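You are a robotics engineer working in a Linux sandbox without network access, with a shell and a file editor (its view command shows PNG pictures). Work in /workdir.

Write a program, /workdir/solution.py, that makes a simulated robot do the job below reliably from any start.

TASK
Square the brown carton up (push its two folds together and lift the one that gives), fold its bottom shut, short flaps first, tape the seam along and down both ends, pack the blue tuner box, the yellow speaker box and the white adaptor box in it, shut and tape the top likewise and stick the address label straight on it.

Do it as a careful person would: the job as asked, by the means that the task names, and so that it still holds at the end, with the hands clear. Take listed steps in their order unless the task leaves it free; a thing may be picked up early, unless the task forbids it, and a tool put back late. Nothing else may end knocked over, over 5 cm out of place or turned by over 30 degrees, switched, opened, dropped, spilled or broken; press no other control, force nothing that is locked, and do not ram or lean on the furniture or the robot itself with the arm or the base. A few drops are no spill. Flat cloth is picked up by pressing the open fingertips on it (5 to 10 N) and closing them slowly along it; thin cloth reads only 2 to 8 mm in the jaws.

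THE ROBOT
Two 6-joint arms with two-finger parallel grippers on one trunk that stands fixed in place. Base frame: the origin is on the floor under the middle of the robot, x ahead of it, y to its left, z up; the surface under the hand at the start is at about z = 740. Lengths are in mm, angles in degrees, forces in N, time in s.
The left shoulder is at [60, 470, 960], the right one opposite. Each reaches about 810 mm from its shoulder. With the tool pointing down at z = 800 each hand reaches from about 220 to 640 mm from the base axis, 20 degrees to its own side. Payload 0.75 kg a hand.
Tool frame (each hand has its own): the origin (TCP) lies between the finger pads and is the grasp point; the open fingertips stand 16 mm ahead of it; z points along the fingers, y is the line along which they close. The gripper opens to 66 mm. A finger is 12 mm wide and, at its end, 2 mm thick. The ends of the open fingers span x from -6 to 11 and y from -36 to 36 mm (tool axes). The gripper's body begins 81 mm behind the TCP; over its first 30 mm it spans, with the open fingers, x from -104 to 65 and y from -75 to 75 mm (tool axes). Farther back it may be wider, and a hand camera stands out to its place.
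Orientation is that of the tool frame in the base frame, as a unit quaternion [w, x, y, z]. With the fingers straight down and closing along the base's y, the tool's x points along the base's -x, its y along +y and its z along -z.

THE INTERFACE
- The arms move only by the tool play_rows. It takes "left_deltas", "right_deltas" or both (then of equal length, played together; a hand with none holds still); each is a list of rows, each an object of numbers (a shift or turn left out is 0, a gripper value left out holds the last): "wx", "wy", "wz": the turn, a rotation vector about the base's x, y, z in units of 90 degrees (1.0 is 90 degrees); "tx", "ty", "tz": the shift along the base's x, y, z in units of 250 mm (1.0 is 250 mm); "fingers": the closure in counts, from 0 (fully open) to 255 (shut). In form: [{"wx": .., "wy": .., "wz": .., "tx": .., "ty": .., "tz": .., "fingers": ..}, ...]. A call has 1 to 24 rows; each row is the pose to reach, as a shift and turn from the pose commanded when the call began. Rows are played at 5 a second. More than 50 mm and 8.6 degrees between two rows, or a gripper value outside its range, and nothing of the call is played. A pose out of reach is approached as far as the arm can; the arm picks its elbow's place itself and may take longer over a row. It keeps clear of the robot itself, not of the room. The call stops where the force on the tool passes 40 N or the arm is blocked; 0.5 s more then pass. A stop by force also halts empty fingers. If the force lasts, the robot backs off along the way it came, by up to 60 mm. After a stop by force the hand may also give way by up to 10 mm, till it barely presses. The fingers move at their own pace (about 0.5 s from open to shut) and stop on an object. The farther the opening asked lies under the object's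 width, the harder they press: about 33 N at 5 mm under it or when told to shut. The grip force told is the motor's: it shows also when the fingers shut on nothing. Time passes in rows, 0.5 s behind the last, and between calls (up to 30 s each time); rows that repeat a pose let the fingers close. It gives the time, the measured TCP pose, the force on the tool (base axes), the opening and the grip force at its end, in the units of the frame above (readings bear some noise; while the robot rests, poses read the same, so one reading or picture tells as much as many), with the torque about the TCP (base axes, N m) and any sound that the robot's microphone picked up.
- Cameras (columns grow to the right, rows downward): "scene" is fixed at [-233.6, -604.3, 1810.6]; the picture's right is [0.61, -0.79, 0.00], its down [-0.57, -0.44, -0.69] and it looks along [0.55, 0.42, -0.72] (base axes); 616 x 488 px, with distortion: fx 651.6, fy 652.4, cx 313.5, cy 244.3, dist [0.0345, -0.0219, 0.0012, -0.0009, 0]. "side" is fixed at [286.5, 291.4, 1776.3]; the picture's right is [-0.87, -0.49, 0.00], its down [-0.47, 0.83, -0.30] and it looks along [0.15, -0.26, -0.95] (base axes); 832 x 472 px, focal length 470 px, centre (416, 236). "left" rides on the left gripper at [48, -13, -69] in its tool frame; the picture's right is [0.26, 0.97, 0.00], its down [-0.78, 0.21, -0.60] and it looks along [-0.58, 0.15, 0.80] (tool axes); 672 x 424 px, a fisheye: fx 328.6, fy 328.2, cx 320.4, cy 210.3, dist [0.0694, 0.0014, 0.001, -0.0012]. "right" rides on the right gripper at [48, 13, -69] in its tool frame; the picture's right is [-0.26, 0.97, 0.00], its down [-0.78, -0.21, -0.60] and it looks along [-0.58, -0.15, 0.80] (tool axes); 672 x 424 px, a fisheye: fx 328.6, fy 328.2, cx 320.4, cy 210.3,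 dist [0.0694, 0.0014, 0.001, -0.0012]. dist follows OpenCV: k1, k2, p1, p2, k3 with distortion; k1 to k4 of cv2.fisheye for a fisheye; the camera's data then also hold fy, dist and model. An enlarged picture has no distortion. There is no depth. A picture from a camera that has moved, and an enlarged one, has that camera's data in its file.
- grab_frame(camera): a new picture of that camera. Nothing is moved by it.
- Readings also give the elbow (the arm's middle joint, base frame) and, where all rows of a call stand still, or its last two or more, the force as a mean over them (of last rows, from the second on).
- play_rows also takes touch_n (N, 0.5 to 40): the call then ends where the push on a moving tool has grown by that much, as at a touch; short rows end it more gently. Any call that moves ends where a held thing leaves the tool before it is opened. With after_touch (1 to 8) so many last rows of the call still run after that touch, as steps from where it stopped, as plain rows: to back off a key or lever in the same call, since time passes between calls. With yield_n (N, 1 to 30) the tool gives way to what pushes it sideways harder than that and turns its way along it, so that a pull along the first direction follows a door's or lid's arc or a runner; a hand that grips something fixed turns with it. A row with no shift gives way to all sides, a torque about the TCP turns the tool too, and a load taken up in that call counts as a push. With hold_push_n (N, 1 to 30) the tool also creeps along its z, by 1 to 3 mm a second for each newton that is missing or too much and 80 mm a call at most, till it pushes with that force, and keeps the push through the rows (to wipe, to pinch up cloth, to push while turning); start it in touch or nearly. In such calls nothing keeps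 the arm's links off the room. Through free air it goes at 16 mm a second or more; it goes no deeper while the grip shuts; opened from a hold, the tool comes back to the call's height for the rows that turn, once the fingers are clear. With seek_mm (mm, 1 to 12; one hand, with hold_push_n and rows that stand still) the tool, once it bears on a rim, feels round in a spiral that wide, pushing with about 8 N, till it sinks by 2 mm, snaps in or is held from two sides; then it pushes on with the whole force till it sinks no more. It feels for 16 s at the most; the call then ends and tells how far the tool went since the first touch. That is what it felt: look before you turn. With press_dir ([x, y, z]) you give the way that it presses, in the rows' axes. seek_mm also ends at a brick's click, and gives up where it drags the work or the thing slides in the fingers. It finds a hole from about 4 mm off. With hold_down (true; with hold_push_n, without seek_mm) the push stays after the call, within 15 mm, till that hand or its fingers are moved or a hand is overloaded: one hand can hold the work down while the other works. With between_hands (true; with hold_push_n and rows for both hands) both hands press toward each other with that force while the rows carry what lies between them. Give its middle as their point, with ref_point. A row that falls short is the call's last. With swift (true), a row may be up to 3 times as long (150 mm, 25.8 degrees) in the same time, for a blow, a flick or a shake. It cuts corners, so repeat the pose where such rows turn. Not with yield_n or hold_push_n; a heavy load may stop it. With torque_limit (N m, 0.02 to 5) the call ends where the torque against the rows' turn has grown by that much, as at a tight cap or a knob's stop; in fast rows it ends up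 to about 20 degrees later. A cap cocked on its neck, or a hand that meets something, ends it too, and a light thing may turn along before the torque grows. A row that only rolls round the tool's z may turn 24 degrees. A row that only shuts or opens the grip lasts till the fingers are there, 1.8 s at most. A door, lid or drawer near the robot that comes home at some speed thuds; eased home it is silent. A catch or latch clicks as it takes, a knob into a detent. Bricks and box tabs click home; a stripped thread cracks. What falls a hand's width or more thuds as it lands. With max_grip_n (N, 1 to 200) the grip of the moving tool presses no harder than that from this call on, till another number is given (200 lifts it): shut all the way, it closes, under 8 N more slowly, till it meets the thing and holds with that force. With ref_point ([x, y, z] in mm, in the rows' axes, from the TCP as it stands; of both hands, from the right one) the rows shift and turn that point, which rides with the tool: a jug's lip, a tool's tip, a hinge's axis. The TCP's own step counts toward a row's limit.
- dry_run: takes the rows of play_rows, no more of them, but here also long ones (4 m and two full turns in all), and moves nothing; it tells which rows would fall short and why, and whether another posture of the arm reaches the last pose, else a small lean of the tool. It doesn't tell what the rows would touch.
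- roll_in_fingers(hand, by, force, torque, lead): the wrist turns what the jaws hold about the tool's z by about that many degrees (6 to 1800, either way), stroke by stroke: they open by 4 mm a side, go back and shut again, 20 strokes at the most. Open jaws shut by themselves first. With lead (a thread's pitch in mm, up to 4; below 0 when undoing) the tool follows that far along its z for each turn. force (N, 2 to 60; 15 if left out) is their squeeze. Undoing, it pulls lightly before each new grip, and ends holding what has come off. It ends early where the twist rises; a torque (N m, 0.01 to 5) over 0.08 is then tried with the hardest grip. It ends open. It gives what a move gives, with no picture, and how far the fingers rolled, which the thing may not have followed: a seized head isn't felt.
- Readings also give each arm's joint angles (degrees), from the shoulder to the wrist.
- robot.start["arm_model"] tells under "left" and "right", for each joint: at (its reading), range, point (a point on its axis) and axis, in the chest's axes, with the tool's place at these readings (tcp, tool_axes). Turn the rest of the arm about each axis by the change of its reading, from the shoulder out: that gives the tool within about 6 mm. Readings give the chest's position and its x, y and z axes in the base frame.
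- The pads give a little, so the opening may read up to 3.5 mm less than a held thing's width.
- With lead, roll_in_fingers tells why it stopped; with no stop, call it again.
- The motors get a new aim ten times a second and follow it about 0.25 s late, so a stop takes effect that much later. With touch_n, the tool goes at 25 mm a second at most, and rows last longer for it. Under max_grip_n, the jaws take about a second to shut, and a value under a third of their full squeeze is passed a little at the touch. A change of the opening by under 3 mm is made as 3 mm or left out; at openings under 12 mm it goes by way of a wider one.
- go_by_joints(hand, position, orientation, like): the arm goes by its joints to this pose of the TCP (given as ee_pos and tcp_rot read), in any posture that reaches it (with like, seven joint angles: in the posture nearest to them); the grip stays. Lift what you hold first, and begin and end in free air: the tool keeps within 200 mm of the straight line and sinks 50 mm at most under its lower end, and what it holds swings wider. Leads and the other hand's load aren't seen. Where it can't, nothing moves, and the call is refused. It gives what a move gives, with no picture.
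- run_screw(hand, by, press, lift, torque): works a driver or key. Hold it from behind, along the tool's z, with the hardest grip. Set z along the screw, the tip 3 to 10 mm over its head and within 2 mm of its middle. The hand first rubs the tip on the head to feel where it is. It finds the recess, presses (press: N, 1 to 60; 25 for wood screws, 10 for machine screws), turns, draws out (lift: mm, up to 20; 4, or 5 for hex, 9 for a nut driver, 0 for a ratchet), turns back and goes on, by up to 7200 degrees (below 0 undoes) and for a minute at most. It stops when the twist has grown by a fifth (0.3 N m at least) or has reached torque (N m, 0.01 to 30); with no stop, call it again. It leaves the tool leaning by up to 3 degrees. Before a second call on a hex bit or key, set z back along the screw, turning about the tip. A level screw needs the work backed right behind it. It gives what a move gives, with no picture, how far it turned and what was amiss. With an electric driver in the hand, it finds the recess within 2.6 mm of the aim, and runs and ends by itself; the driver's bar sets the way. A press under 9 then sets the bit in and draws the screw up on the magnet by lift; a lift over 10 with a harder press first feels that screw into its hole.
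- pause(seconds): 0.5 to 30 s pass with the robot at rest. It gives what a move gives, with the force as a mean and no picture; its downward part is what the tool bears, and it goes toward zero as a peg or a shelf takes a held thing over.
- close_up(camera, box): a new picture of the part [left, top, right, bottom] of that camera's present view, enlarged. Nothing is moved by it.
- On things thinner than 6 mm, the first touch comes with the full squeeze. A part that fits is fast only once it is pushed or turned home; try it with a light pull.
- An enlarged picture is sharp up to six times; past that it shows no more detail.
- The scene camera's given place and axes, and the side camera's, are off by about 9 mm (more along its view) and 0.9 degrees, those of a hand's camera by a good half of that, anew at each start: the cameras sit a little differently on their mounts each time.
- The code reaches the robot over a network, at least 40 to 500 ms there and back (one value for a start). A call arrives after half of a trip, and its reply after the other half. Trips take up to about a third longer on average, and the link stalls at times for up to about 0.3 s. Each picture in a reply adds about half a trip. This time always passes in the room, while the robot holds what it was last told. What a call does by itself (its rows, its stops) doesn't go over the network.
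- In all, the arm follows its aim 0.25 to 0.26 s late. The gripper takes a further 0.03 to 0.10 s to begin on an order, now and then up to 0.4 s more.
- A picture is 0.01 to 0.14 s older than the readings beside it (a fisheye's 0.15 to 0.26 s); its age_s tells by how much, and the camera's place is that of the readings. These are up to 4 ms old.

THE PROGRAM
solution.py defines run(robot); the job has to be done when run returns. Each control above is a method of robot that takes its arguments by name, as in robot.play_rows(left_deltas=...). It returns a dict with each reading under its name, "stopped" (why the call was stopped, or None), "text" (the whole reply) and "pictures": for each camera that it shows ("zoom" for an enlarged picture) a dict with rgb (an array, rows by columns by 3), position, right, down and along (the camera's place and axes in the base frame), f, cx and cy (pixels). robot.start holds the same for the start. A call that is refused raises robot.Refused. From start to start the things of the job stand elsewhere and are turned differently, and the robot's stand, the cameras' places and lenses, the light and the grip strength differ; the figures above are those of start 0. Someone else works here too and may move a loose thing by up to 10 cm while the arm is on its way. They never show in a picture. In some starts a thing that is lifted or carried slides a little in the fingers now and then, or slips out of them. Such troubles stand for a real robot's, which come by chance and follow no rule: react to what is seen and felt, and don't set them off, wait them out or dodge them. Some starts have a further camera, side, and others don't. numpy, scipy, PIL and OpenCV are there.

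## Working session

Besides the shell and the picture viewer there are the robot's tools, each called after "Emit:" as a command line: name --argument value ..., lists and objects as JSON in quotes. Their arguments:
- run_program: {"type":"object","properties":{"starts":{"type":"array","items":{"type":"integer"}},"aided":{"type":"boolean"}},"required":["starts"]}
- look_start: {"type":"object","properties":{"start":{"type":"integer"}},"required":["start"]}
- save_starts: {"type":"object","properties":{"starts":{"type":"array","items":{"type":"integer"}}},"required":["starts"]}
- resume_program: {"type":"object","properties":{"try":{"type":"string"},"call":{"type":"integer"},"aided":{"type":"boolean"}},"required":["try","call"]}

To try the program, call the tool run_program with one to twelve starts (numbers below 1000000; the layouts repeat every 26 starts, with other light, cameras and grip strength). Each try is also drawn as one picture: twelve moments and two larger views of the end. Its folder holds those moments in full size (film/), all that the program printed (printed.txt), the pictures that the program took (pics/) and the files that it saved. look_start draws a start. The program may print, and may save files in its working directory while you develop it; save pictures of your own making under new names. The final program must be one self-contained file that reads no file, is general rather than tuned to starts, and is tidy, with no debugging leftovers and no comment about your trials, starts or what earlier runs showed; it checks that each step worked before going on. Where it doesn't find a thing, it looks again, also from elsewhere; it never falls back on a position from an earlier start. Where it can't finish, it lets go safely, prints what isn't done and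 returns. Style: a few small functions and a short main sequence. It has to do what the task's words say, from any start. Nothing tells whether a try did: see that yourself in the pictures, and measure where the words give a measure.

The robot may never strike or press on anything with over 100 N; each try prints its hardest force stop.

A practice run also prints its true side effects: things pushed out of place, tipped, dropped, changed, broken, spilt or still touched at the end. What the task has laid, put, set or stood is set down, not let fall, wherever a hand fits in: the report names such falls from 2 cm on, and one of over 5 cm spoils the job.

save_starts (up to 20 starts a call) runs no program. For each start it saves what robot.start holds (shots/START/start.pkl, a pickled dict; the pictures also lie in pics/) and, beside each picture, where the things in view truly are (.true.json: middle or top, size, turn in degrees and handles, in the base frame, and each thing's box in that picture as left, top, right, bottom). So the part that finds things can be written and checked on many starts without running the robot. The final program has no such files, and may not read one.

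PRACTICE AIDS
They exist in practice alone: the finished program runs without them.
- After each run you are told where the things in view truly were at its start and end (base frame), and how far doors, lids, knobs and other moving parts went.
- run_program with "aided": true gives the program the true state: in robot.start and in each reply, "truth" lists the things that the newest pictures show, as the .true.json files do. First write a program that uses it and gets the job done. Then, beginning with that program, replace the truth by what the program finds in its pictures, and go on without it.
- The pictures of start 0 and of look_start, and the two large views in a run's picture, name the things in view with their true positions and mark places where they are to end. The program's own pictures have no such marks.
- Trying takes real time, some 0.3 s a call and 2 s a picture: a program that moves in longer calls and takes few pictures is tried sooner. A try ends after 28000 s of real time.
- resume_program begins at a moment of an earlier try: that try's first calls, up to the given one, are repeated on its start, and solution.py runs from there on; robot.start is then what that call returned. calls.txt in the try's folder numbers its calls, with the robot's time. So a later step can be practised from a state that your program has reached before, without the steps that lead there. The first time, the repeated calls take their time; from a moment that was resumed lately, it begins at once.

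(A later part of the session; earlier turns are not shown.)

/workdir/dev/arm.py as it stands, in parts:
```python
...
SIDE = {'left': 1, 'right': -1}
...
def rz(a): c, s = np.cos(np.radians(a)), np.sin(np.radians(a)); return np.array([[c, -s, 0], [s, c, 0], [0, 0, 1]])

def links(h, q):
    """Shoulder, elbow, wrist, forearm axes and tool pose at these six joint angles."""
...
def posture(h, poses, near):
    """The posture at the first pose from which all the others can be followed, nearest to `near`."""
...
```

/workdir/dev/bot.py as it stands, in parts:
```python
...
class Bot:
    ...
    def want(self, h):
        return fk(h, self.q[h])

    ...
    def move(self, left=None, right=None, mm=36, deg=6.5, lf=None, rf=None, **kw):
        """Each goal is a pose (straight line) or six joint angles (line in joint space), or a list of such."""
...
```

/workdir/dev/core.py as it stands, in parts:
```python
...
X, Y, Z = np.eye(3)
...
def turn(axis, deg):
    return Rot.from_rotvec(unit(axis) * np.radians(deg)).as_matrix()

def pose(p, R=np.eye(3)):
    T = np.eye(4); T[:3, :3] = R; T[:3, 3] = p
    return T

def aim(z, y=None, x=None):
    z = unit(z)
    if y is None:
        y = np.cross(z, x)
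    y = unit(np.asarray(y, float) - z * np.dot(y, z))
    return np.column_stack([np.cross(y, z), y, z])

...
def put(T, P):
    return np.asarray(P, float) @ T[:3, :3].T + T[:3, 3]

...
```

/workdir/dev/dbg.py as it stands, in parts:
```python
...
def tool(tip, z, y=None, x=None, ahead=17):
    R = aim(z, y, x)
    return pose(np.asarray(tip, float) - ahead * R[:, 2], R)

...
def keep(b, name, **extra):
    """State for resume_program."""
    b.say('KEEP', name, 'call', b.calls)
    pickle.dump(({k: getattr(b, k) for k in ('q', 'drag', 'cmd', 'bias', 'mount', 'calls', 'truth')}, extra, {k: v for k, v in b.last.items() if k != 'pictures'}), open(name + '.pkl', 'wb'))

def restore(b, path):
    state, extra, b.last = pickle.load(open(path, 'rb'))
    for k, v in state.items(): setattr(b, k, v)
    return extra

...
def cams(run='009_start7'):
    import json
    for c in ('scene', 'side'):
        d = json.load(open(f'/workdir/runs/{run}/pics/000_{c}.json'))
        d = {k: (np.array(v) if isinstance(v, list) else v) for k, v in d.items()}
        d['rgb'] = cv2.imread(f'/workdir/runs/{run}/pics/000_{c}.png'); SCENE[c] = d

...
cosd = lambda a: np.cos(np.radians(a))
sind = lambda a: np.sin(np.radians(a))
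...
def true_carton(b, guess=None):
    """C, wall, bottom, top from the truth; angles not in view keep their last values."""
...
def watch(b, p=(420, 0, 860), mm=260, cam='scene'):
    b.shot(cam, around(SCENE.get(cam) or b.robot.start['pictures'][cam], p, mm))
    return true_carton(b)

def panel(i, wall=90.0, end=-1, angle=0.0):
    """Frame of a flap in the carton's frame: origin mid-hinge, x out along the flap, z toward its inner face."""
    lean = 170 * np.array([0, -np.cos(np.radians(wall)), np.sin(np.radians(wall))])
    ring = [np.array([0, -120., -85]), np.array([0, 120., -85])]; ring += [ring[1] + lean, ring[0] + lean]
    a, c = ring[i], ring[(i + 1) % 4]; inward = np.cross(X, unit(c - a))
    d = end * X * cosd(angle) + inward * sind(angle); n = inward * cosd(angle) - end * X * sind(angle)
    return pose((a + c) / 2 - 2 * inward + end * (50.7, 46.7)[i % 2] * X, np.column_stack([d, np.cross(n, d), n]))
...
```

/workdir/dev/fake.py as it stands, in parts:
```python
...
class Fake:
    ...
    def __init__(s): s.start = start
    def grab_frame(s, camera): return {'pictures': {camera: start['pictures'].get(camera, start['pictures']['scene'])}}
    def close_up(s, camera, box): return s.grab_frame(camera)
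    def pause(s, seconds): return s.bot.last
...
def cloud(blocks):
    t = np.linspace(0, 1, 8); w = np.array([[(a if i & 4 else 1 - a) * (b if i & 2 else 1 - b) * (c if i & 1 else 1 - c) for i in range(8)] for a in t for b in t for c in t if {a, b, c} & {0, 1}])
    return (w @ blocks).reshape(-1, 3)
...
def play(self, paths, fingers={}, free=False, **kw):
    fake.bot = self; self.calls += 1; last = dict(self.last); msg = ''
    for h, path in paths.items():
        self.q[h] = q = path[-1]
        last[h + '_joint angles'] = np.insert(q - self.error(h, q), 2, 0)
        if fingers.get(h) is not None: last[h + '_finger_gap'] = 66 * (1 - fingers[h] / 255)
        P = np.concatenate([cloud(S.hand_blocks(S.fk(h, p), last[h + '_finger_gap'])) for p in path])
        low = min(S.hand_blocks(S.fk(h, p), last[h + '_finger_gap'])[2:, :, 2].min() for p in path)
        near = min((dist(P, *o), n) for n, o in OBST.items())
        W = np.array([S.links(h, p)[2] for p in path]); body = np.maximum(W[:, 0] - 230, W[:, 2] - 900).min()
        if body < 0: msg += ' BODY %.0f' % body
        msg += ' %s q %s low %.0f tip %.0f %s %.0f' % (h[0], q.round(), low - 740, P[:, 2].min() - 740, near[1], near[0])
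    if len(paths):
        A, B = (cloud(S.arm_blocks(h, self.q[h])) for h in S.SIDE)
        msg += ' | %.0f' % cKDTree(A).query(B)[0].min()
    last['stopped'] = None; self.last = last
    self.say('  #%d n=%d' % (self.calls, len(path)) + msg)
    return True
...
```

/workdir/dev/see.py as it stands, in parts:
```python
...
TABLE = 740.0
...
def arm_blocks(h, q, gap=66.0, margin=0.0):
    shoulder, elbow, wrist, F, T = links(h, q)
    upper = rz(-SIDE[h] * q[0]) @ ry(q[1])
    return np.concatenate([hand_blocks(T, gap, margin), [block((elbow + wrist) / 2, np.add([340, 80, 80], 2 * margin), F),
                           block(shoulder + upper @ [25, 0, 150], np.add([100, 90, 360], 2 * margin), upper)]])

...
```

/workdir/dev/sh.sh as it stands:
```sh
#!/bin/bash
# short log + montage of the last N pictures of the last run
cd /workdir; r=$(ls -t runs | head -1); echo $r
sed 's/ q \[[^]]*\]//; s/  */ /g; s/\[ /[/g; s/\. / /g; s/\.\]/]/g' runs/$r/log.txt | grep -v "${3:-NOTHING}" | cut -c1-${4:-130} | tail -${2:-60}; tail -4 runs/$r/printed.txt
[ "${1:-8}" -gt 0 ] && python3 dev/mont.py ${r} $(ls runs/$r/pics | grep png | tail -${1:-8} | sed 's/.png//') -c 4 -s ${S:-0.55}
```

View /tmp/m.png

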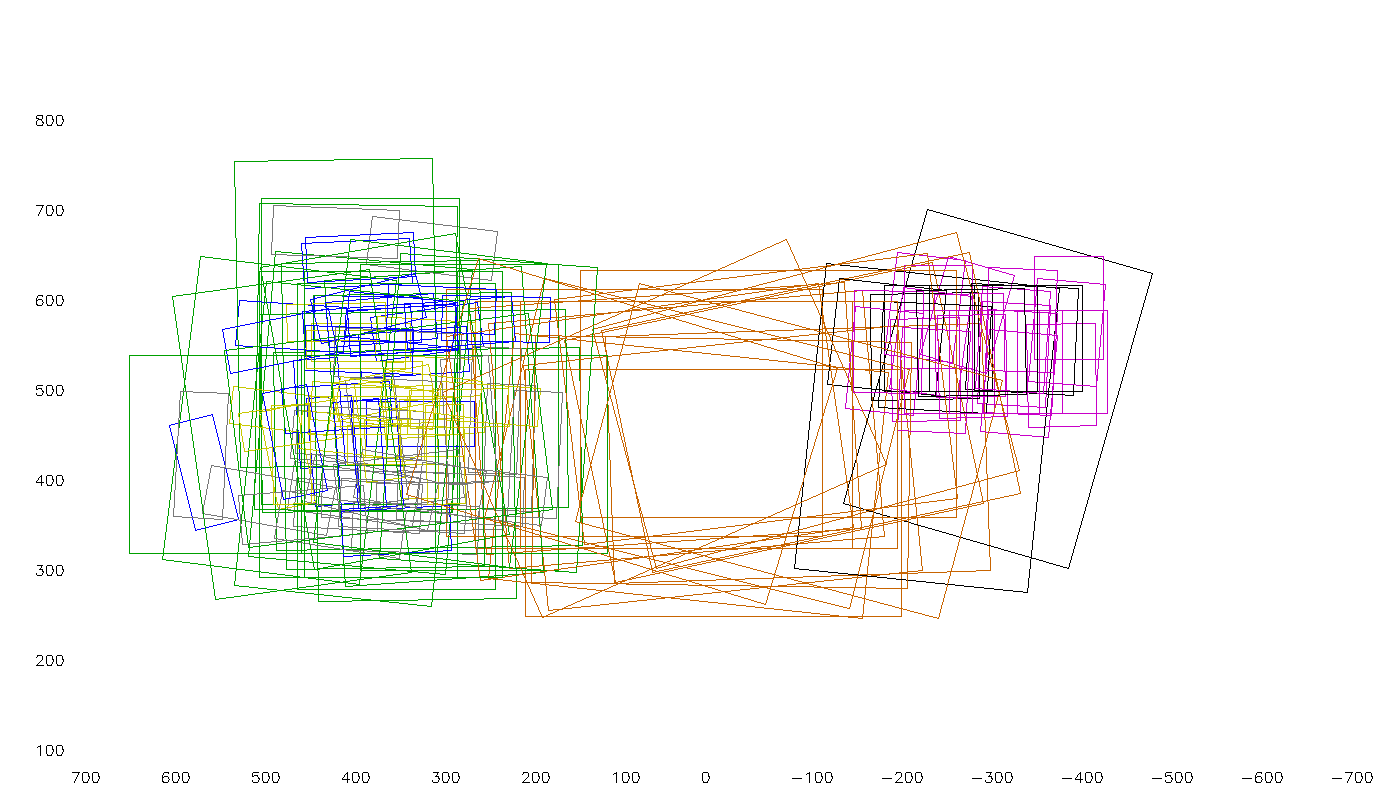

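```bash
cd /workdir/dev
python3 - <<'E'
s=open('fake.py').read()
s=s.replace("""W = np.array([S.links(h, p)[2] for p in path]); body = np.maximum(W[:, 0] - 230, W[:, 2] - 900).min()
        if body < 0: msg += ' BODY %.0f' % body""","""W = np.concatenate([cloud(S.arm_blocks(h, p)[:-1]) for p in path]); body = np.maximum(W[:, 0] - 190, W[:, 2] - 838).min()
        if body < 20: msg += ' BODY %.0f' % body""")
open('fake.py','w').write(s)
E
cat > e11.py <<'E'
def run(robot):
    b = Bot(robot); restore(b, '/workdir/runs/014_start7/half.pkl'); cams()
    C, s = true_carton(b); R = C[:3, :3]; V = lambda *v: R @ np.array(v, float)
    F = C @ panel(2, s['wall'])
    P = lambda d, up=0: tool(put(F, [86.5 - d, 0, 0]) + V(0, 76, up - 12), -Z, y=X)
    b.move(left=pose([380, 330, 1000], aim(-Z, Y)), right=pose([330, -280, 1020], b.want('right')[:3, :3]), rf=255, free=1)
    b.move(right=posture('right', [P(-25, 80), P(-25), P(85)], b.q['right']), free=1)
    b.move(right=P(-25), free=1); b.move(right=P(80), mm=12); b.move(right=[P(65), P(55, 80)], mm=20)
    C, s = watch(b)
    if C[0, 3] < 440: C = pose([85, 0, 0]) @ C
    R = C[:3, :3]; F = C @ panel(2, s['wall']); P = 27; W = 20
    z = V(cosd(W) * cosd(P), sind(W) * cosd(P), -sind(P))
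    n = V(sind(P), 0, cosd(P))
    T = lambda d: tool(put(F, [86.5 - 28, 0, 0]) + V(0, 70, 18) - d * z, z, y=-n)
    def held(a, lift, dx):
        pivot = put(C, [137, 0, -89]); M = pose(pivot + [dx, 0, lift]) @ pose([0, 0, 0], turn(R[:, 1], a)) @ pose(-pivot)
        return M @ T(0)
    b.move(right=posture('right', [pose([0, 0, 60]) @ T(50), T(50), T(0), held(0, 40, 0), held(45, 50, -150), held(70, 30, -220)], b.q['right']), rf=0, free=1)
    b.move(right=T(50), free=1)
    b.move(right=T(0), mm=15); watch(b)
    b.move(right=[T(0)] * 3, rf=255); watch(b)
    b.move(right=held(0, 60, 0), mm=12); watch(b)
    b.move(right=[held(20, 60, -50), held(45, 60, -150)], mm=20); watch(b)
    b.move(right=[held(65, 60, -220)], mm=20); watch(b)
    keep(b, 'hang')
E
./mk.sh core.py arm.py see.py bot.py steps.py dbg.py e11.py; python3 fake.py | grep '#\|Err'
```

```text
  #73 n=16 l q [ 24.  -1. 103.   0.  78.  24.] low 49 tip 13 yellow 5 r q [  7. -14. 128.  57.  67.  77.] low 124 tip 124 feeder 89 | 520
  #74 n=12 r q [ 67.  27.  82.   0.  71. 157.] low 228 tip 145 feeder 205 | 256
  #75 n=3 BODY 9 r q [ 67.  33.  88.   0.  59. 157.] low 148 tip 65 oboard 225 | 271
  #76 n=9 BODY 18 r q [ 56.  42.  72.   0.  66. 146.] low 148 tip 65 feeder 199 | 247
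  #77 n=6 r q [ 58.  33.  71.   0.  75. 148.] low 148 tip 65 feeder 208 | 245Traceback (most recent call last):
  File "/workdir/dev/fake.py", line 44, in <module>
    S.run(fake)
    ~~~~~^^^^^^
  File "/workdir/solution.py", line 567, in run
    if C[0, 3] < 440: C = pose([85, 0, 0]) @ C
       ~^^^^^^
TypeError: 'NoneType' object is not subscriptable
```

```bash
cd /workdir/dev; sed -i "s/return {'pictures': {camera: start\['pictures'\].get(camera, start\['pictures'\]\['scene'\])}}/return {'truth': list(s.bot.truth.values()) if hasattr(s, 'bot') else [], 'pictures': {camera: start['pictures'].get(camera, start['pictures']['scene'])}}/" fake.py; python3 fake.py | grep '#\|Err'
```

```text
  #73 n=16 l q [ 24.  -1. 103.   0.  78.  24.] low 49 tip 13 yellow 5 r q [  7. -14. 128.  57.  67.  77.] low 124 tip 124 feeder 89 | 520
  #74 n=12 r q [ 67.  27.  82.   0.  71. 157.] low 228 tip 145 feeder 205 | 256
  #75 n=3 BODY 9 r q [ 67.  33.  88.   0.  59. 157.] low 148 tip 65 oboard 225 | 271
  #76 n=9 BODY 18 r q [ 56.  42.  72.   0.  66. 146.] low 148 tip 65 feeder 199 | 247
  #77 n=6 r q [ 58.  33.  71.   0.  75. 148.] low 148 tip 65 feeder 208 | 245
  #79 n=32 r q [ 75.  19. 115. -90.  49.  45.] low 148 tip 128 feeder 209 | 273
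  #80 n=2 BODY 12 r q [ 75.  27. 116. -99.  50.  58.] low 88 tip 85 oboard 248 | 294
  #81 n=4 r q [  69.   34.  110. -104.   46.   59.] low 65 tip 63 oboard 217 | 280
  #83 n=3 r q [  69.   34.  110. -104.   46.   59.] low 65 tip 65 oboard 217 | 280
  #85 n=6 r q [ 69.  25. 110. -95.  45.  47.] low 75 tip 75 oboard 223 | 253
  #87 n=9 r q [ 54.  15.  74.  -4.  67. -35.] low 148 tip 148 feeder 252 | 244
  #89 n=4 r q [ 45.  29.  47.  14.  93. -39.] low 360 tip 304 feeder 335 | 260
```

Emit:
resume_program --try "014_start7" --call 72 --aided true

```text
start 7: the program ran to its end; ended at 157 s after 19 calls; force stops 0; side effects: spares carton back bottom is still touched; picture: runs/023_start7/film.png
truly, at the start (base frame, mm): brown carton middle [391.0, 70.0, 742.0], turned -90.0 degrees; blue tuner box middle [547.0, 318.0, 768.0], turned -86.0 degrees; brown carton inside top [346.0, 70.0, 829.0], turned -90.0 degrees; yellow speaker box middle [452.0, 317.0, 766.0], turned -89.0 degrees; white adaptor box middle [352.0, 316.0, 772.0], turned -92.0 degrees; address label middle [513.0, -354.0, 823.0], turned -95.0 degrees; brown carton back wall middle [391.0, -100.0, 752.0], turned to 178.0 degrees (shut 90.0, open 0.0); brown carton back bottom flap middle [298.0, -100.0, 752.0], turned to 0.1 degrees (shut 90.0, open 0.0); brown carton right wall middle [392.0, -135.0, 745.0], turned to 2.0 degrees (shut 90.0, open 0.0); brown carton right bottom flap middle [302.0, -136.0, 745.0], turned to -0.1 degrees (shut 90.0, open 0.0); brown carton back top flap middle [485.0, -99.0, 752.0], turned to 0.1 degrees (shut 90.0, open 0.0); order board middle [442.0, 317.0, 744.0], turned -89.0 degrees; brown carton right top flap middle [482.0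, -135.0, 745.0], turned to -0.1 degrees (shut 90.0, open 0.0); brown carton front bottom flap middle [297.0, 69.0, 742.0], turned to -0.0 degrees (shut 90.0, open 0.0); brown carton left wall middle [390.0, 105.0, 749.0], turned to 2.0 degrees (shut 90.0, open 0.0); brown carton left bottom flap middle [300.0, 105.0, 749.0], turned to 0.1 degrees (shut 90.0, open 0.0)
truly, at the end (base frame, mm): brown carton middle [289.0, 10.0, 935.0], turned -91.0 degrees; blue tuner box middle [547.0, 318.0, 768.0], turned -86.0 degrees; brown carton inside top [376.0, 9.0, 979.0], turned -91.0 degrees; yellow speaker box middle [452.0, 317.0, 766.0], turned -89.0 degrees; white adaptor box middle [352.0, 316.0, 772.0], turned -92.0 degrees; address label middle [513.0, -354.0, 823.0], turned -95.0 degrees; brown carton back bottom flap middle [387.0, -131.0, 1031.0], turned to -1.9 degrees (shut 90.0, open 0.0); brown carton front bottom flap middle [290.0, 12.0, 1029.0], turned to 0.1 degrees (shut 90.0, open 0.0); brown carton right bottom flap middle [333.0, -181.0, 1029.0], turned to -0.1 degrees (shut 90.0, open 0.0); brown carton left bottom flap middle [342.0, 61.0, 1023.0], turned to 0.1 degrees (shut 90.0, open 0.0); brown carton back wall middle [384.0, -133.0, 937.0], turned to 146.0 degrees (shut 90.0, open 0.0); brown carton right wall middle [332.0, -183.0, 939.0], turned to 34.0 degrees (shut 90.0, open 0.0); brown carton left wall middle [341.0, 59.0, 933.0], turned to 34.0 degrees (shut 90.0, open 0.0); brown carton back top flap middle [383.0, -136.0, 843.0], turned to -0.2 degrees (shut 90.0, open 0.0); brown carton right top flap middle [331.0, -185.0, 849.0], turned to 0.5 degrees (shut 90.0, open 0.0); brown carton front top flap middle [288.0, 8.0, 842.0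], turned to 1.4 degrees (shut 90.0, open 0.0)
truly, parts that move: brown carton back wall turns from 90 (shut) to 0 (open) degrees: 178 at the start, 146 to 178 on the way, 146 at the end; brown carton back bottom flap turns from 90 (shut) to 0 (open) degrees: 0.1 at the start, -9.9 to 0.2 on the way, -1.9 at the end; brown carton right wall turns from 90 (shut) to 0 (open) degrees: 2 at the start, 2 to 34 on the way, 34 at the end; brown carton right bottom flap turns from 90 (shut) to 0 (open) degrees: -0.1 at the start, -0.1 to -0.1 on the way, -0.1 at the end; brown carton back top flap turns from 90 (shut) to 0 (open) degrees: 0.1 at the start, -0.2 to 0.1 on the way, -0.2 at the end; brown carton right top flap turns from 90 (shut) to 0 (open) degrees: -0.1 at the start, -0.1 to 0.6 on the way, 0.5 at the end; brown carton front bottom flap turns from 90 (shut) to 0 (open) degrees: -0 at the start, -0 to 0.1 on the way, 0.1 at the end; brown carton left wall turns from 90 (shut) to 0 (open) degrees: 2 at the start, 2 to 34 on the way, 34 at the end
```

```bash
cd /workdir/dev; ./sh.sh 6 30 NOTHING 150
```

```text
023_start7
 TRUE mid [410 -45 780] x [100 -5 -0] y [5 100 -0] wall 25.0 b:- 0 0 -0 t:- 0 0 -0 res 0.5
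 #73 t=123 l [384 326 1007] err [4.1 -3.5 7.1] [1 -0.4 -1 ] F [-0 1 -5] gap 0.0 
 #73 t=123 r [332 -278 1029] err [2 2.4 8.9] [0.7 -0.7 0.3] F [2 2 -6] gap 0.0 
 #74 t=127 r [244 -38 908] err [-3.1 -1.1 5.2] [0.5 -0 0.1] F [-4 -11 -2] gap 0.0 
 #75 t=128 r [247 -35 825] err [-0.7 2.8 2.8] [0 -0.3 0.3] F [1 2 4] gap 0.0 
 #76 t=131 r [354 -44 821] err [1.8 -1.4 -1.9] [0 -0.1 -0.1] F [-8 -11 1] gap 0.0 
 #77 t=133 r [331 -45 892] err [3.4 -3.5 -10.3] [-0.7 0.4 0.2] F [1 -1 -6] gap 0.0 
 TRUE mid [497 -46 775] x [100 -5 -0] y [5 100 -0] wall 21.2 b:0 0 0 -0 t:- - 0 -0 res 0.5
 #79 t=139 r [364 -89 903] err [2.5 -0.9 -8.2] [0.3 -0.8 -0.1] F [4 10 -5] gap 66.0 
 #80 t=142 r [332 -69 910] err [1.8 -2.3 -6.1] [0.6 -0.5 0 ] F [2 9 -7] gap 66.0 
 #81 t=143 r [330 -69 857] err [-0.5 -2.4 1.6] [0.1 -0 0.3] F [-0 1 4] gap 66.0 
 #82 t=145 r [373 -53 835] err [0.2 1.4 1.7] [0.3 -0.1 0.2] F [-4 -8 5] gap 66.0 
 TRUE mid [501 -46 774] x [100 -5 -0] y [5 100 -0] wall 21.0 b:0 0 0 -0 t:1 - 0 -0 res 0.6
 #84 t=148 r [375 -52 835] err [2.1 2 1.7] [0.1 -0.3 0.3] F [-3 -6 4] gap 3.4 
 TRUE mid [507 -44 780] x [97 -8 -22] y [8 100 0] wall 5.9 b:0 0 -10 -0 t:1 - -0 1 res 0.6
 #86 t=150 r [374 -52 888] err [0.8 1.9 -4.8] [-0.3 0.6 -0 ] F [-1 1 -7] gap 2.7 
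 TRUE mid [496 -45 810] x [92 -7 -38] y [7 100 -0] wall 11.7 b:0 0 -5 -0 t:2 - -0 0 res 0.7
 #88 t=154 r [366 -58 1049] err [1.3 2.9 -1 ] [-0 -0.4 0.2] F [-8 -11 -5] gap 2.5 
 TRUE mid [364 -58 900] x [31 -4 -95] y [4 100 -3] wall 34.0 b:0 0 -2 -0 t:1 - -0 0 res 0.6
 #90 t=156 r [387 -63 1075] err [-0.3 2.7 -0.1] [0 -0.7 0.5] F [-11 -12 -8] gap 2.5 
 TRUE mid [336 -62 936] x [-2 -2 -100] y [2 100 -2] wall 34.0 b:0 0 -2 -0 t:1 - -0 0 res 0.7
KEEP hang call 91
/workdir/runs/023_start7 6 (1352, 536)
```

View /tmp/m.png

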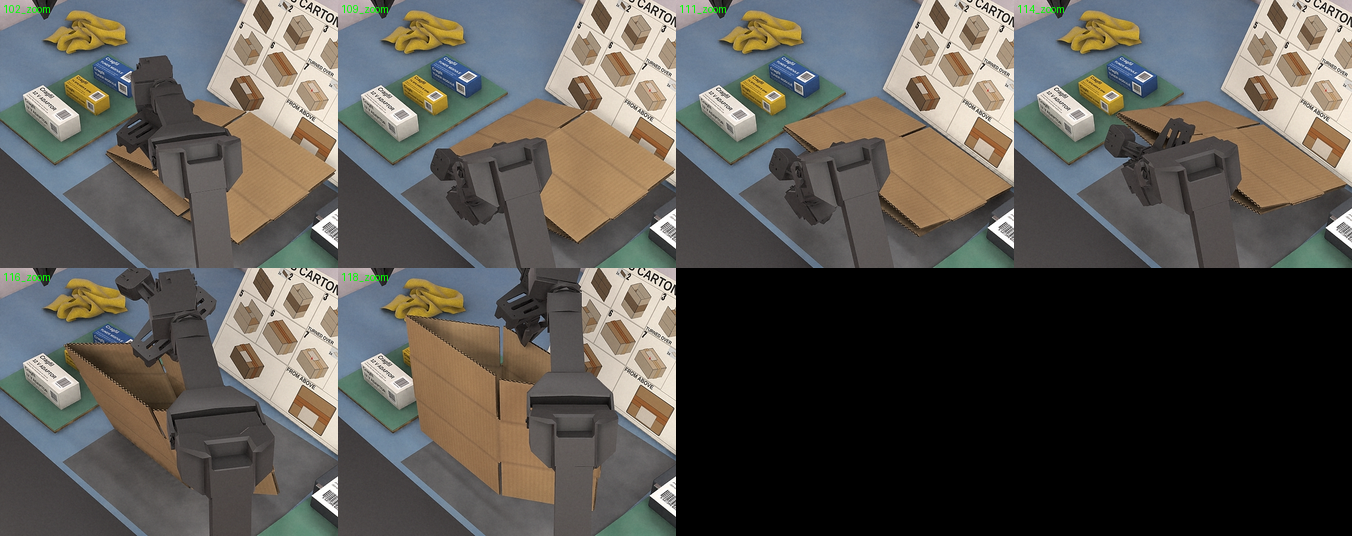

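```bash
cd /workdir/dev
cat > e13.py <<'E'
def stood(p, yaw=0.0):
    """Carton frame, bottom up, y along +Y."""
    return pose([p[0], p[1], TABLE + 137.2], rz(yaw) @ np.column_stack([-Z, Y, X]))
def run(robot):
    b = Bot(robot); restore(b, '/workdir/runs/023_start7/hang.pkl'); cams()
    C, s = true_carton(b); K = np.linalg.inv(C) @ b.want('right')
    G = stood([470, 50])
    b.move(right=pose([0, 0, 20]) @ G @ K, mm=15); b.move(right=G @ K, mm=6); C, s = watch(b)
    b.move(right=[G @ K] * 3, rf=100)
    T = b.want('right'); b.move(right=pose(T[:3, 3] - 50 * T[:3, 2], T[:3, :3]), mm=15); C, s = watch(b)
    keep(b, 'stand')
    def grip(C, wall, i, up=0):
        side = 1 if i == 0 else -1
        F = C @ panel(i, wall); y = C[:3, 1]
        return tool(put(F, [86.5 - 25, 0, 0]) + side * 80 * y + up * Z, -Z * cosd(35) - side * y * sind(35), x=-side * y)
    w0 = s['wall']
    def both(w, up=0):
        M = C @ pose([0, 85 * (cosd(w) - cosd(w0)), -85 * (sind(w) - sind(w0))]) 
        return dict(left=grip(M, w, 0, up), right=grip(M, w, 2, up))
    a = both(w0, 60)
    b.move(**{h: posture(h, [a[h]] + [both(w)[h] for w in (w0, 90, 150)], b.q[h]) for h in SIDE}, lf=100, rf=100, free=1)
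    b.move(**a, free=1)
    b.move(**both(w0), mm=15); watch(b)
    b.move(**{h: [T] * 3 for h, T in both(w0).items()}, lf=255, rf=255); watch(b)
    for ws in ((45, 60, 75, 90), (105, 120), (135, 150)):
        b.move(**{h: [both(w, 5)[h] for w in ws] for h in SIDE}, mm=10); watch(b)
    keep(b, 'over', C=C, w0=w0)
    b.move(**{h: [both(w, 5)[h] for w in (135, 120, 105, 90)] for h in SIDE}, mm=10); b.move(**both(90), mm=5); watch(b)
    keep(b, 'square', C=C, w0=w0)
    b.move(**{h: [T] * 3 for h, T in both(90).items()}, lf=0, rf=0); watch(b)
    b.move(**both(90, 70), mm=15); watch(b)
    keep(b, 'free')
E
./mk.sh core.py arm.py see.py bot.py steps.py dbg.py e13.py; python3 fake.py | grep '#\|Err'
```

```text
Traceback (most recent call last):
  File "/workdir/dev/fake.py", line 44, in <module>
    S.run(fake)
    ~~~~~^^^^^^
  File "/workdir/solution.py", line 565, in run
    b.move(right=pose([0, 0, 20]) @ G @ K, mm=15); b.move(right=G @ K, mm=6); C, s = watch(b)
    ~~~~~~^^^^^^^^^^^^^^^^^^^^^^^^^^^^^^^^^^^^^^^
  File "/workdir/solution.py", line 406, in move
    Ts = [fk(h, q) for q in [paths[h][-1]] + leg(h, 8)]
                                             ~~~^^^^^^
  File "/workdir/solution.py", line 401, in leg
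    if q is None or (q < LIMITS[:, 0]).any() or (q > LIMITS[:, 1]).any(): raise ValueError('%s out of reach %s %s' % (h, g[:3, 3], q))
                                                                          ^^^^^^^^^^^^^^^^^^^^^^^^^^^^^^^^^^^^^^^^^^^^^^^^^^^^^^^^^^^^
ValueError: right out of reach [ 481.6  -26.7 1036.9] None
```

```bash
cd /workdir/dev; sed -i 's/G = stood(\[470, 50\])/G = stood([420, 40])/; s/    keep(b, .stand.)/    keep(b, "stand"); C = C if gap(C, G)[0] < 30 else G/' e13.py; ./mk.sh core.py arm.py see.py bot.py steps.py dbg.py e13.py; python3 fake.py | grep '#\|Err'
```

```text
  #92 n=5 r q [ 44.  39.  37.  15.  92. -42.] low 337 tip 278 feeder 308 | 225
  #93 n=4 r q [ 44.  38.  43.  15.  87. -44.] low 317 tip 258 feeder 291 | 220
  #95 n=3 r q [ 44.  38.  43.  15.  87. -44.] low 317 tip 257 feeder 291 | 220
  #96 n=4 r q [ 43.  38.  33.  15.  96. -42.] low 329 tip 269 feeder 299 | 249
  #98 n=29 l q [ 40.  -1.  97.  30.  63. 121.] low 326 tip 243 white 187 r q [ 24.   9.  84.  33.  73. 108.] low 335 tip 304 feeder 248 | 289
  #99 n=1 l q [ 40.  -1.  97.  30.  63. 121.] low 335 tip 306 white 278 r q [ 24.   9.  84.  33.  73. 108.] low 335 tip 306 feeder 248 | 289
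  #100 n=5 l q [ 40.   2. 106.  33.  53. 114.] low 275 tip 246 white 219 r q [ 24.  11.  93.  36.  64. 101.] low 275 tip 246 feeder 193 | 289
  #102 n=3 l q [ 40.   2. 106.  33.  53. 114.] low 275 tip 246 white 219 r q [ 24.  11.  93.  36.  64. 101.] low 275 tip 246 feeder 193 | 289
  #104 n=11 l q [ 52.   6. 100.  28.  49. 128.] low 277 tip 248 white 221 r q [ 30.  24.  74.  33.  67. 111.] low 277 tip 248 feeder 195 | 179
  #106 n=6 l q [ 54.  13.  90.  26.  51. 132.] low 280 tip 251 white 230 r q [ 35.  26.  69.  31.  66. 117.] low 280 tip 251 feeder 200 | 100
  #108 n=6 l q [ 53.  22.  77.  25.  55. 133.] low 280 tip 251 white 242 r q [ 40.  25.  71.  30.  63. 121.] low 280 tip 251 feeder 211 | 12
  #110 n=12 l q [ 52.   6. 100.  28.  49. 128.] low 280 tip 251 white 228 r q [ 30.  24.  74.  33.  67. 111.] low 280 tip 251 feeder 198 | 179
  #111 n=2 l q [ 52.   6. 100.  28.  48. 127.] low 275 tip 246 white 223 r q [ 30.  24.  75.  33.  66. 110.] low 275 tip 246 feeder 194 | 179
  #113 n=3 l q [ 52.   6. 100.  28.  48. 127.] low 275 tip 246 white 223 r q [ 30.  24.  75.  33.  66. 110.] low 275 tip 246 feeder 194 | 179
  #115 n=5 l q [ 52.   4.  90.  24.  60. 134.] low 289 tip 260 white 237 r q [ 30.  23.  62.  31.  77. 118.] low 289 tip 260 feeder 207 | 179
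```

```bash
cd /workdir/dev; sed -i 's/(135, 150)):/(135, 145)):/' e13.py; ./mk.sh core.py arm.py see.py bot.py steps.py dbg.py e13.py
```

```text
(no output)
```

Emit:
resume_program --try "023_start7" --call 91 --aided true

```text
start 7: the program ran to its end; ended at 199 s after 26 calls; force stops 0; side effects: none; picture: runs/024_start7/film.png
truly, at the start (base frame, mm): brown carton middle [391.0, 70.0, 742.0], turned -90.0 degrees; blue tuner box middle [547.0, 318.0, 768.0], turned -86.0 degrees; brown carton inside top [346.0, 70.0, 829.0], turned -90.0 degrees; yellow speaker box middle [452.0, 317.0, 766.0], turned -89.0 degrees; white adaptor box middle [352.0, 316.0, 772.0], turned -92.0 degrees; address label middle [513.0, -354.0, 823.0], turned -95.0 degrees; brown carton back wall middle [391.0, -100.0, 752.0], turned to 178.0 degrees (shut 90.0, open 0.0); brown carton back bottom flap middle [298.0, -100.0, 752.0], turned to 0.1 degrees (shut 90.0, open 0.0); brown carton right wall middle [392.0, -135.0, 745.0], turned to 2.0 degrees (shut 90.0, open 0.0); brown carton right bottom flap middle [302.0, -136.0, 745.0], turned to -0.1 degrees (shut 90.0, open 0.0); brown carton back top flap middle [485.0, -99.0, 752.0], turned to 0.1 degrees (shut 90.0, open 0.0); order board middle [442.0, 317.0, 744.0], turned -89.0 degrees; brown carton right top flap middle [482.0, -135.0, 745.0], turned to -0.1 degrees (shut 90.0, open 0.0); brown carton front bottom flap middle [297.0, 69.0, 742.0], turned to -0.0 degrees (shut 90.0, open 0.0); brown carton left wall middle [390.0, 105.0, 749.0], turned to 2.0 degrees (shut 90.0, open 0.0); brown carton left bottom flap middle [300.0, 105.0, 749.0], turned to 0.1 degrees (shut 90.0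, open 0.0)
truly, at the end (base frame, mm): brown carton middle [294.0, -28.0, 876.0], turned -89.0 degrees; blue tuner box middle [547.0, 318.0, 768.0], turned -86.0 degrees; brown carton inside top [381.0, -27.0, 921.0], turned -89.0 degrees; yellow speaker box middle [452.0, 317.0, 766.0], turned -89.0 degrees; white adaptor box middle [352.0, 316.0, 772.0], turned -92.0 degrees; address label middle [513.0, -354.0, 823.0], turned -95.0 degrees; brown carton front bottom flap middle [294.0, -28.0, 970.0], turned to 0.2 degrees (shut 90.0, open 0.0); brown carton left bottom flap middle [379.0, 93.0, 966.0], turned to -0.5 degrees (shut 90.0, open 0.0); brown carton back bottom flap middle [467.0, -29.0, 970.0], turned to 0.2 degrees (shut 90.0, open 0.0); brown carton right bottom flap middle [382.0, -151.0, 966.0], turned to -0.2 degrees (shut 90.0, open 0.0); brown carton left wall middle [379.0, 93.0, 876.0], turned to 89.0 degrees (shut 90.0, open 0.0); brown carton right wall middle [382.0, -151.0, 876.0], turned to 89.0 degrees (shut 90.0, open 0.0); brown carton back wall middle [468.0, -29.0, 876.0], turned to 91.0 degrees (shut 90.0, open 0.0); brown carton left top flap middle [379.0, 94.0, 787.0], turned to -0.9 degrees (shut 90.0, open 0.0); brown carton front top flap middle [294.0, -28.0, 783.0], turned to 0.0 degrees (shut 90.0, open 0.0); brown carton right top flap middle [382.0, -152.0, 787.0], turned to -1.4 degrees (shut 90.0, open 0.0)
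truly, parts that move: brown carton back wall turns from 90 (shut) to 0 (open) degrees: 178 at the start, 45 to 178 on the way, 91 at the end; brown carton back bottom flap turns from 90 (shut) to 0 (open) degrees: 0.1 at the start, -9.9 to 2.8 on the way, 0.2 at the end; brown carton right wall turns from 90 (shut) to 0 (open) degrees: 2 at the start, 2 to 135 on the way, 89 at the end; brown carton right bottom flap turns from 90 (shut) to 0 (open) degrees: -0.1 at the start, -0.2 to 1.5 on the way, -0.2 at the end; brown carton back top flap turns from 90 (shut) to 0 (open) degrees: 0.1 at the start, -0.2 to 1 on the way, 1 at the end; brown carton right top flap turns from 90 (shut) to 0 (open) degrees: -0.1 at the start, -1.4 to 0.6 on the way, -1.4 at the end; brown carton front bottom flap turns from 90 (shut) to 0 (open) degrees: -0 at the start, -1.9 to 2.3 on the way, 0.2 at the end; brown carton left wall turns from 90 (shut) to 0 (open) degrees: 2 at the start, 2 to 135 on the way, 89 at the end
```

```bash
cd /workdir/dev; S=0.5 ./sh.sh 10 50 NOTHING 130
```

```text
024_start7
 TRUE mid [336 -62 936] x [-2 -2 -100] y [2 100 -2] wall 34.0 b:0 0 -2 -0 t:1 - -0 0 res 0.7
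 #92 t=158 r [431 -35 1038] err [-0.3 1.5 1.5] [-0.1 -0.2 0.1] F [-15 -15 -8] gap 2.5 
 #93 t=160 r [433 -35 1017] err [1.5 1.8 -0.4] [-0.1 0.2 -0.1] F [16 15 9] gap 2.5 
 TRUE mid [382 -30 877] x [-2 -0 -100] y [1 100 -0] wall 34.0 b:0 0 -2 -0 t:1 - -0 0 res 0.7
 #95 t=163 r [433 -35 1013] err [1.5 1.9 -4.2] [-0.1 0.1 0.2] F [15 15 6] gap 40.6 
 #96 t=164 r [433 -51 1068] err [-0.4 1.8 3.6] [0.5 -0.5 0.4] F [-15 -14 -9] gap 40.6 
 TRUE mid [380 -31 876] x [0 -0 -100] y [1 100 -0] wall 32.9 b:0 0 -1 -0 t:- - -0 0 res 0.7
KEEP stand call 97
 #98 t=171 l [346 162 1050] err [0.5 0.2 2.9] [-0.1 0 -0 ] F [1 -0 -3] gap 40.0 
 #98 t=171 r [436 -163 1066] err [1.5 3.9 -2 ] [-0.2 -0.1 0.4] F [13 8 3] gap 40.6 
 #99 t=173 l [333 131 1064] err [0.6 -0.1 1.9] [-0.3 0.1 0.1] F [1 -0 -3] gap 40.0 
 #99 t=173 r [427 -189 1060] err [0.8 3.1 -2.1] [0 -0.2 0.4] F [12 5 3] gap 40.6 
 #100 t=174 l [333 130 1065] err [0.5 -1 3.2] [-0.4 0.1 0.2] F [7 -5 2] gap 40.0 
 #100 t=174 r [428 -191 1062] err [1 1.1 -0.3] [0 -0.1 -0.4] F [11 5 2] gap 40.6 
 #101 t=176 l [334 128 1017] err [1.5 -2.5 14.7] [-1.4 -1.9 -0.3] F [2 3 24] gap 39.3 
 #101 t=176 r [433 -193 1020] err [6.4 -1 17.8] [2 -1.2 -1.3] F [10 1 22] gap 40.0 
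 TRUE mid [386 -31 876] x [0 0 -100] y [1 100 0] wall 33.1 b:-2 4 -1 2 t:-3 -1 - -1 res 0.8
 #103 t=178 l [334 129 1007] err [1.3 -1.9 4.6] [-0.4 -0.9 -0.2] F [1 0 10] gap 2.5 
 #103 t=178 r [429 -192 1014] err [2.7 0.1 11.8] [1.4 -0.7 -0.6] F [5 0 17] gap 2.6 
 TRUE mid [383 -31 876] x [-0 0 -100] y [-0 100 0] wall 32.7 b:-2 0 -0 1 t:1 -1 - -1 res 0.7
 #105 t=182 l [293 62 1007] err [-0.3 2.6 -0.7] [0.4 0.1 0.2] F [-6 10 -2] gap 2.3 
 #105 t=182 r [466 -125 1014] err [0.3 -4.5 7 ] [-0.1 -0.5 0 ] F [-12 -9 -2] gap 2.6 
 TRUE mid [381 -31 876] x [-0 0 -100] y [-2 100 0] wall 85.5 b:0 0 -0 1 t:2 -1 - -1 res 0.7
 #107 t=185 l [303 19 1007] err [-1.5 1.9 -0.6] [0.4 0.1 0.1] F [-7 11 -3] gap 2.3 
 #107 t=185 r [456 -82 1015] err [1 -4.1 7.3] [-0 -0.3 0.1] F [-10 -9 -0] gap 2.5 
 TRUE mid [381 -31 876] x [-0 0 -100] y [-2 100 0] wall 116.2 b:0 0 0 1 t:1 -1 1 - res 0.8
 #109 t=187 l [325 -7 1007] err [-3.9 3 -0.4] [0.8 0.7 0.2] F [-9 13 0] gap 2.6 
 #109 t=187 r [439 -60 1014] err [9.1 -9.1 6.7] [-0.2 -1.6 -0.2] F [16 4 6] gap 2.7 
 TRUE mid [383 -33 877] x [-0 0 -100] y [-4 100 0] wall 135.0 b:2 -0 3 -0 t:1 -1 1 - res 0.7
KEEP over call 110
 #111 t=191 l [293 60 1006] err [-0.5 0.1 -1.2] [-0 -0.1 0 ] F [4 -6 -0] gap 2.3 
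 #111 t=191 r [464 -118 1015] err [-1.9 2.4 7.5] [0.9 -0.5 0.3] F [11 9 4] gap 2.5 
 #112 t=193 l [294 60 1006] err [1.1 -0 4.1] [-0.4 -0.5 0.4] F [3 -2 12] gap 2.3 
 #112 t=193 r [465 -119 1014] err [-0.8 2.4 12 ] [1.4 -0.9 0.1] F [5 5 8] gap 2.5 
 TRUE mid [381 -29 876] x [-0 -0 -100] y [-1 100 -0] wall 89.1 b:0 -0 0 -0 t:0 -1 - -1 res 0.7
KEEP square call 113
 #114 t=196 l [294 60 1006] err [1 -0.2 4.2] [-0.4 -0.4 0.4] F [-2 1 0] gap 65.5 
 #114 t=196 r [465 -122 1012] err [-0.5 -1.1 9.5] [0.7 -0.9 0.3] F [3 2 3] gap 66.0 
 TRUE mid [381 -29 876] x [0 0 -100] y [-1 100 0] wall 89.0 b:0 -0 0 -0 t:0 -1 - -1 res 0.7
 #116 t=198 l [292 62 1067] err [-0.6 1.9 -5.5] [0.6 0.1 -0.1] F [-0 -0 -6] gap 65.5 
 #116 t=198 r [465 -123 1077] err [-0.7 -1.9 4.9] [0.2 -0.4 0.1] F [-9 -5 -5] gap 66.0 
 TRUE mid [381 -29 876] x [0 0 -100] y [-1 100 0] wall 89.0 b:0 -0 0 -0 t:0 -1 - -1 res 0.7
KEEP free call 117
/workdir/runs/024_start7 10 (1232, 732)
```

View /tmp/m.png

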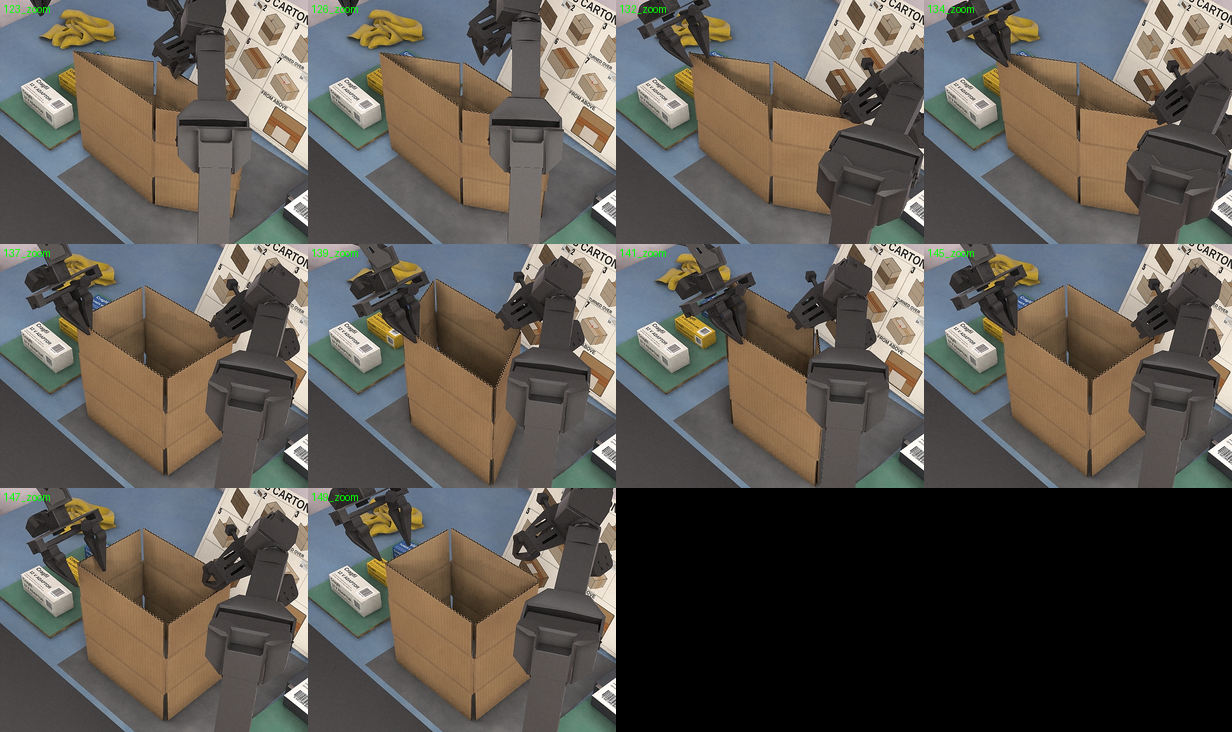

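```bash
cd /workdir/dev
cat > e14.py <<'E'
def poke(C, i, a, r, tilt, off=2.0, end=-1):
    F = C @ panel(i, 90, end, a); inward = C[:3, :3] @ panel(i, 90, end, 0)[:3, 2]
    return tool(put(F, [r, 0, -off]), -Z * cosd(tilt) + inward * sind(tilt), x=inward)
def run(robot):
    b = Bot(robot); restore(b, '/workdir/runs/024_start7/free.pkl'); cams()
    C, s = true_carton(b)
    def both(*ps, **k): return dict(left=[poke(C, 1, *p, **k) for p in ps], right=[poke(C, 3, *p, **k) for p in ps])
    b.move(**both((0, 130, 35), off=30), lf=255, rf=255, free=1)
    b.move(**both((0, 65, 35), off=25), free=1)
    b.move(**both((0, 65, 35), (20, 65, 35), (45, 65, 35)), mm=10); watch(b)
    b.move(**both((70, 62, 30), (100, 60, 25)), mm=10); watch(b)
    b.move(**both((70, 62, 30), (45, 65, 35), (10, 65, 35)), mm=10); watch(b)
    b.move(**both((45, 65, 35), (70, 62, 30), (100, 60, 25), (125, 60, 18)), mm=10); watch(b)
    b.move(**both((100, 60, 25), (70, 62, 30), (45, 65, 35), (25, 65, 35)), mm=10); watch(b)
    b.move(**both((45, 65, 35), (70, 62, 30), (100, 60, 25), (125, 60, 18), (145, 62, 10)), mm=10); watch(b)
    b.move(**both((125, 60, 18), (100, 60, 25), (70, 62, 30), (45, 65, 35), (25, 120, 35)), mm=10); watch(b)
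    robot.pause(seconds=20); b.calls += 1; watch(b)
    keep(b, 'short', C=C)
E
./mk.sh core.py arm.py see.py bot.py steps.py dbg.py e14.py; python3 fake.py | grep '#\|Err'
```

```text
  #118 n=4 l q [ 35.   5.  89.  31.  67. 118.] low 338 tip 310 white 279 r q [ 27.   1.  94.  33.  71. 109.] low 338 tip 309 feeder 260 | 291
  #119 n=2 l q [ 35.   8.  98.  34.  57. 112.] low 273 tip 245 white 217 r q [ 28.   4. 103.  36.  60. 102.] low 273 tip 244 feeder 204 | 281
  #120 n=9 l q [ 43.  17.  89.  31.  53. 119.] low 256 tip 227 white 204 r q [ 37.  11.  97.  35.  55. 110.] low 256 tip 227 feeder 193 | 142
  #122 n=7 l q [ 47.  26.  83.  20.  55. 128.] low 226 tip 172 white 182 r q [ 42.  19.  93.  23.  53. 119.] low 226 tip 172 feeder 173 | 77
  #124 n=11 l q [ 39.  12.  93.  32.  56. 116.] low 231 tip 180 white 186 r q [ 32.   7. 100.  35.  58. 107.] low 231 tip 180 feeder 176 | 212
  #126 n=14 l q [ 48.  29.  80.  14.  58. 133.] low 219 tip 148 white 175 r q [ 43.  22.  91.  16.  55. 125.] low 219 tip 148 feeder 166 | 71
  #128 n=13 l q [ 41.  14.  90.  32.  55. 118.] low 221 tip 156 white 177 r q [ 34.   9.  98.  35.  57. 109.] low 221 tip 156 feeder 168 | 180
  #130 n=15 l q [ 50.  32.  77.   7.  64. 138.] low 215 tip 132 white 175 r q [ 45.  25.  89.   8.  60. 130.] low 215 tip 132 feeder 166 | 70
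  #132 n=19 l q [ 43.  16.  79.  28.  63. 126.] low 219 tip 140 white 175 r q [ 37.   9.  88.  31.  64. 117.] low 219 tip 140 feeder 166 | 133
```

Emit:
resume_program --try "024_start7" --call 117 --aided true

```text
start 7: the program ran to its end; ended at 252 s after 18 calls; force stops 0; side effects: none; picture: runs/025_start7/film.png
truly, at the start (base frame, mm): brown carton middle [391.0, 70.0, 742.0], turned -90.0 degrees; blue tuner box middle [547.0, 318.0, 768.0], turned -86.0 degrees; brown carton inside top [346.0, 70.0, 829.0], turned -90.0 degrees; yellow speaker box middle [452.0, 317.0, 766.0], turned -89.0 degrees; white adaptor box middle [352.0, 316.0, 772.0], turned -92.0 degrees; address label middle [513.0, -354.0, 823.0], turned -95.0 degrees; brown carton back wall middle [391.0, -100.0, 752.0], turned to 178.0 degrees (shut 90.0, open 0.0); brown carton back bottom flap middle [298.0, -100.0, 752.0], turned to 0.1 degrees (shut 90.0, open 0.0); brown carton right wall middle [392.0, -135.0, 745.0], turned to 2.0 degrees (shut 90.0, open 0.0); brown carton right bottom flap middle [302.0, -136.0, 745.0], turned to -0.1 degrees (shut 90.0, open 0.0); brown carton back top flap middle [485.0, -99.0, 752.0], turned to 0.1 degrees (shut 90.0, open 0.0); order board middle [442.0, 317.0, 744.0], turned -89.0 degrees; brown carton right top flap middle [482.0, -135.0, 745.0], turned to -0.1 degrees (shut 90.0, open 0.0); brown carton front bottom flap middle [297.0, 69.0, 742.0], turned to -0.0 degrees (shut 90.0, open 0.0); brown carton left wall middle [390.0, 105.0, 749.0], turned to 2.0 degrees (shut 90.0, open 0.0); brown carton left bottom flap middle [300.0, 105.0, 749.0], turned to 0.1 degrees (shut 90.0, open 0.0)
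truly, at the end (base frame, mm): brown carton middle [293.0, -24.0, 876.0], turned -89.0 degrees; blue tuner box middle [547.0, 318.0, 768.0], turned -86.0 degrees; brown carton inside top [380.0, -23.0, 921.0], turned -89.0 degrees; yellow speaker box middle [452.0, 317.0, 766.0], turned -89.0 degrees; white adaptor box middle [352.0, 316.0, 772.0], turned -92.0 degrees; address label middle [513.0, -354.0, 823.0], turned -95.0 degrees; brown carton right bottom flap middle [383.0, -106.0, 933.0], turned to 77.5 degrees (shut 90.0, open 0.0); brown carton left bottom flap middle [378.0, 54.0, 933.0], turned to 76.3 degrees (shut 90.0, open 0.0); brown carton back bottom flap middle [468.0, -28.0, 970.0], turned to -0.6 degrees (shut 90.0, open 0.0); brown carton front bottom flap middle [293.0, -24.0, 970.0], turned to -0.3 degrees (shut 90.0, open 0.0); brown carton right wall middle [382.0, -148.0, 876.0], turned to 87.7 degrees (shut 90.0, open 0.0); brown carton left wall middle [379.0, 96.0, 876.0], turned to 87.7 degrees (shut 90.0, open 0.0); brown carton back wall middle [467.0, -28.0, 876.0], turned to 92.3 degrees (shut 90.0, open 0.0); brown carton right top flap middle [382.0, -149.0, 787.0], turned to -1.4 degrees (shut 90.0, open 0.0); brown carton left top flap middle [379.0, 96.0, 787.0], turned to -0.9 degrees (shut 90.0, open 0.0); brown carton back top flap middle [467.0, -28.0, 783.0], turned to 0.5 degrees (shut 90.0, open 0.0)
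truly, parts that move: brown carton back wall turns from 90 (shut) to 0 (open) degrees: 178 at the start, 45 to 178 on the way, 92.3 at the end; brown carton back bottom flap turns from 90 (shut) to 0 (open) degrees: 0.1 at the start, -1.9 to 2.8 on the way, -0.6 at the end; brown carton right wall turns from 90 (shut) to 0 (open) degrees: 2 at the start, 2 to 135 on the way, 87.7 at the end; brown carton right bottom flap turns from 90 (shut) to 0 (open) degrees: -0.1 at the start, -0.2 to 143.5 on the way, 77.5 at the end; brown carton back top flap turns from 90 (shut) to 0 (open) degrees: 0.1 at the start, -0.4 to 2.1 on the way, 0.5 at the end; brown carton right top flap turns from 90 (shut) to 0 (open) degrees: -0.1 at the start, -1.4 to 0.5 on the way, -1.4 at the end; brown carton front bottom flap turns from 90 (shut) to 0 (open) degrees: -0 at the start, -1.9 to 2.3 on the way, -0.3 at the end; brown carton left wall turns from 90 (shut) to 0 (open) degrees: 2 at the start, 2 to 135 on the way, 87.7 at the end
```

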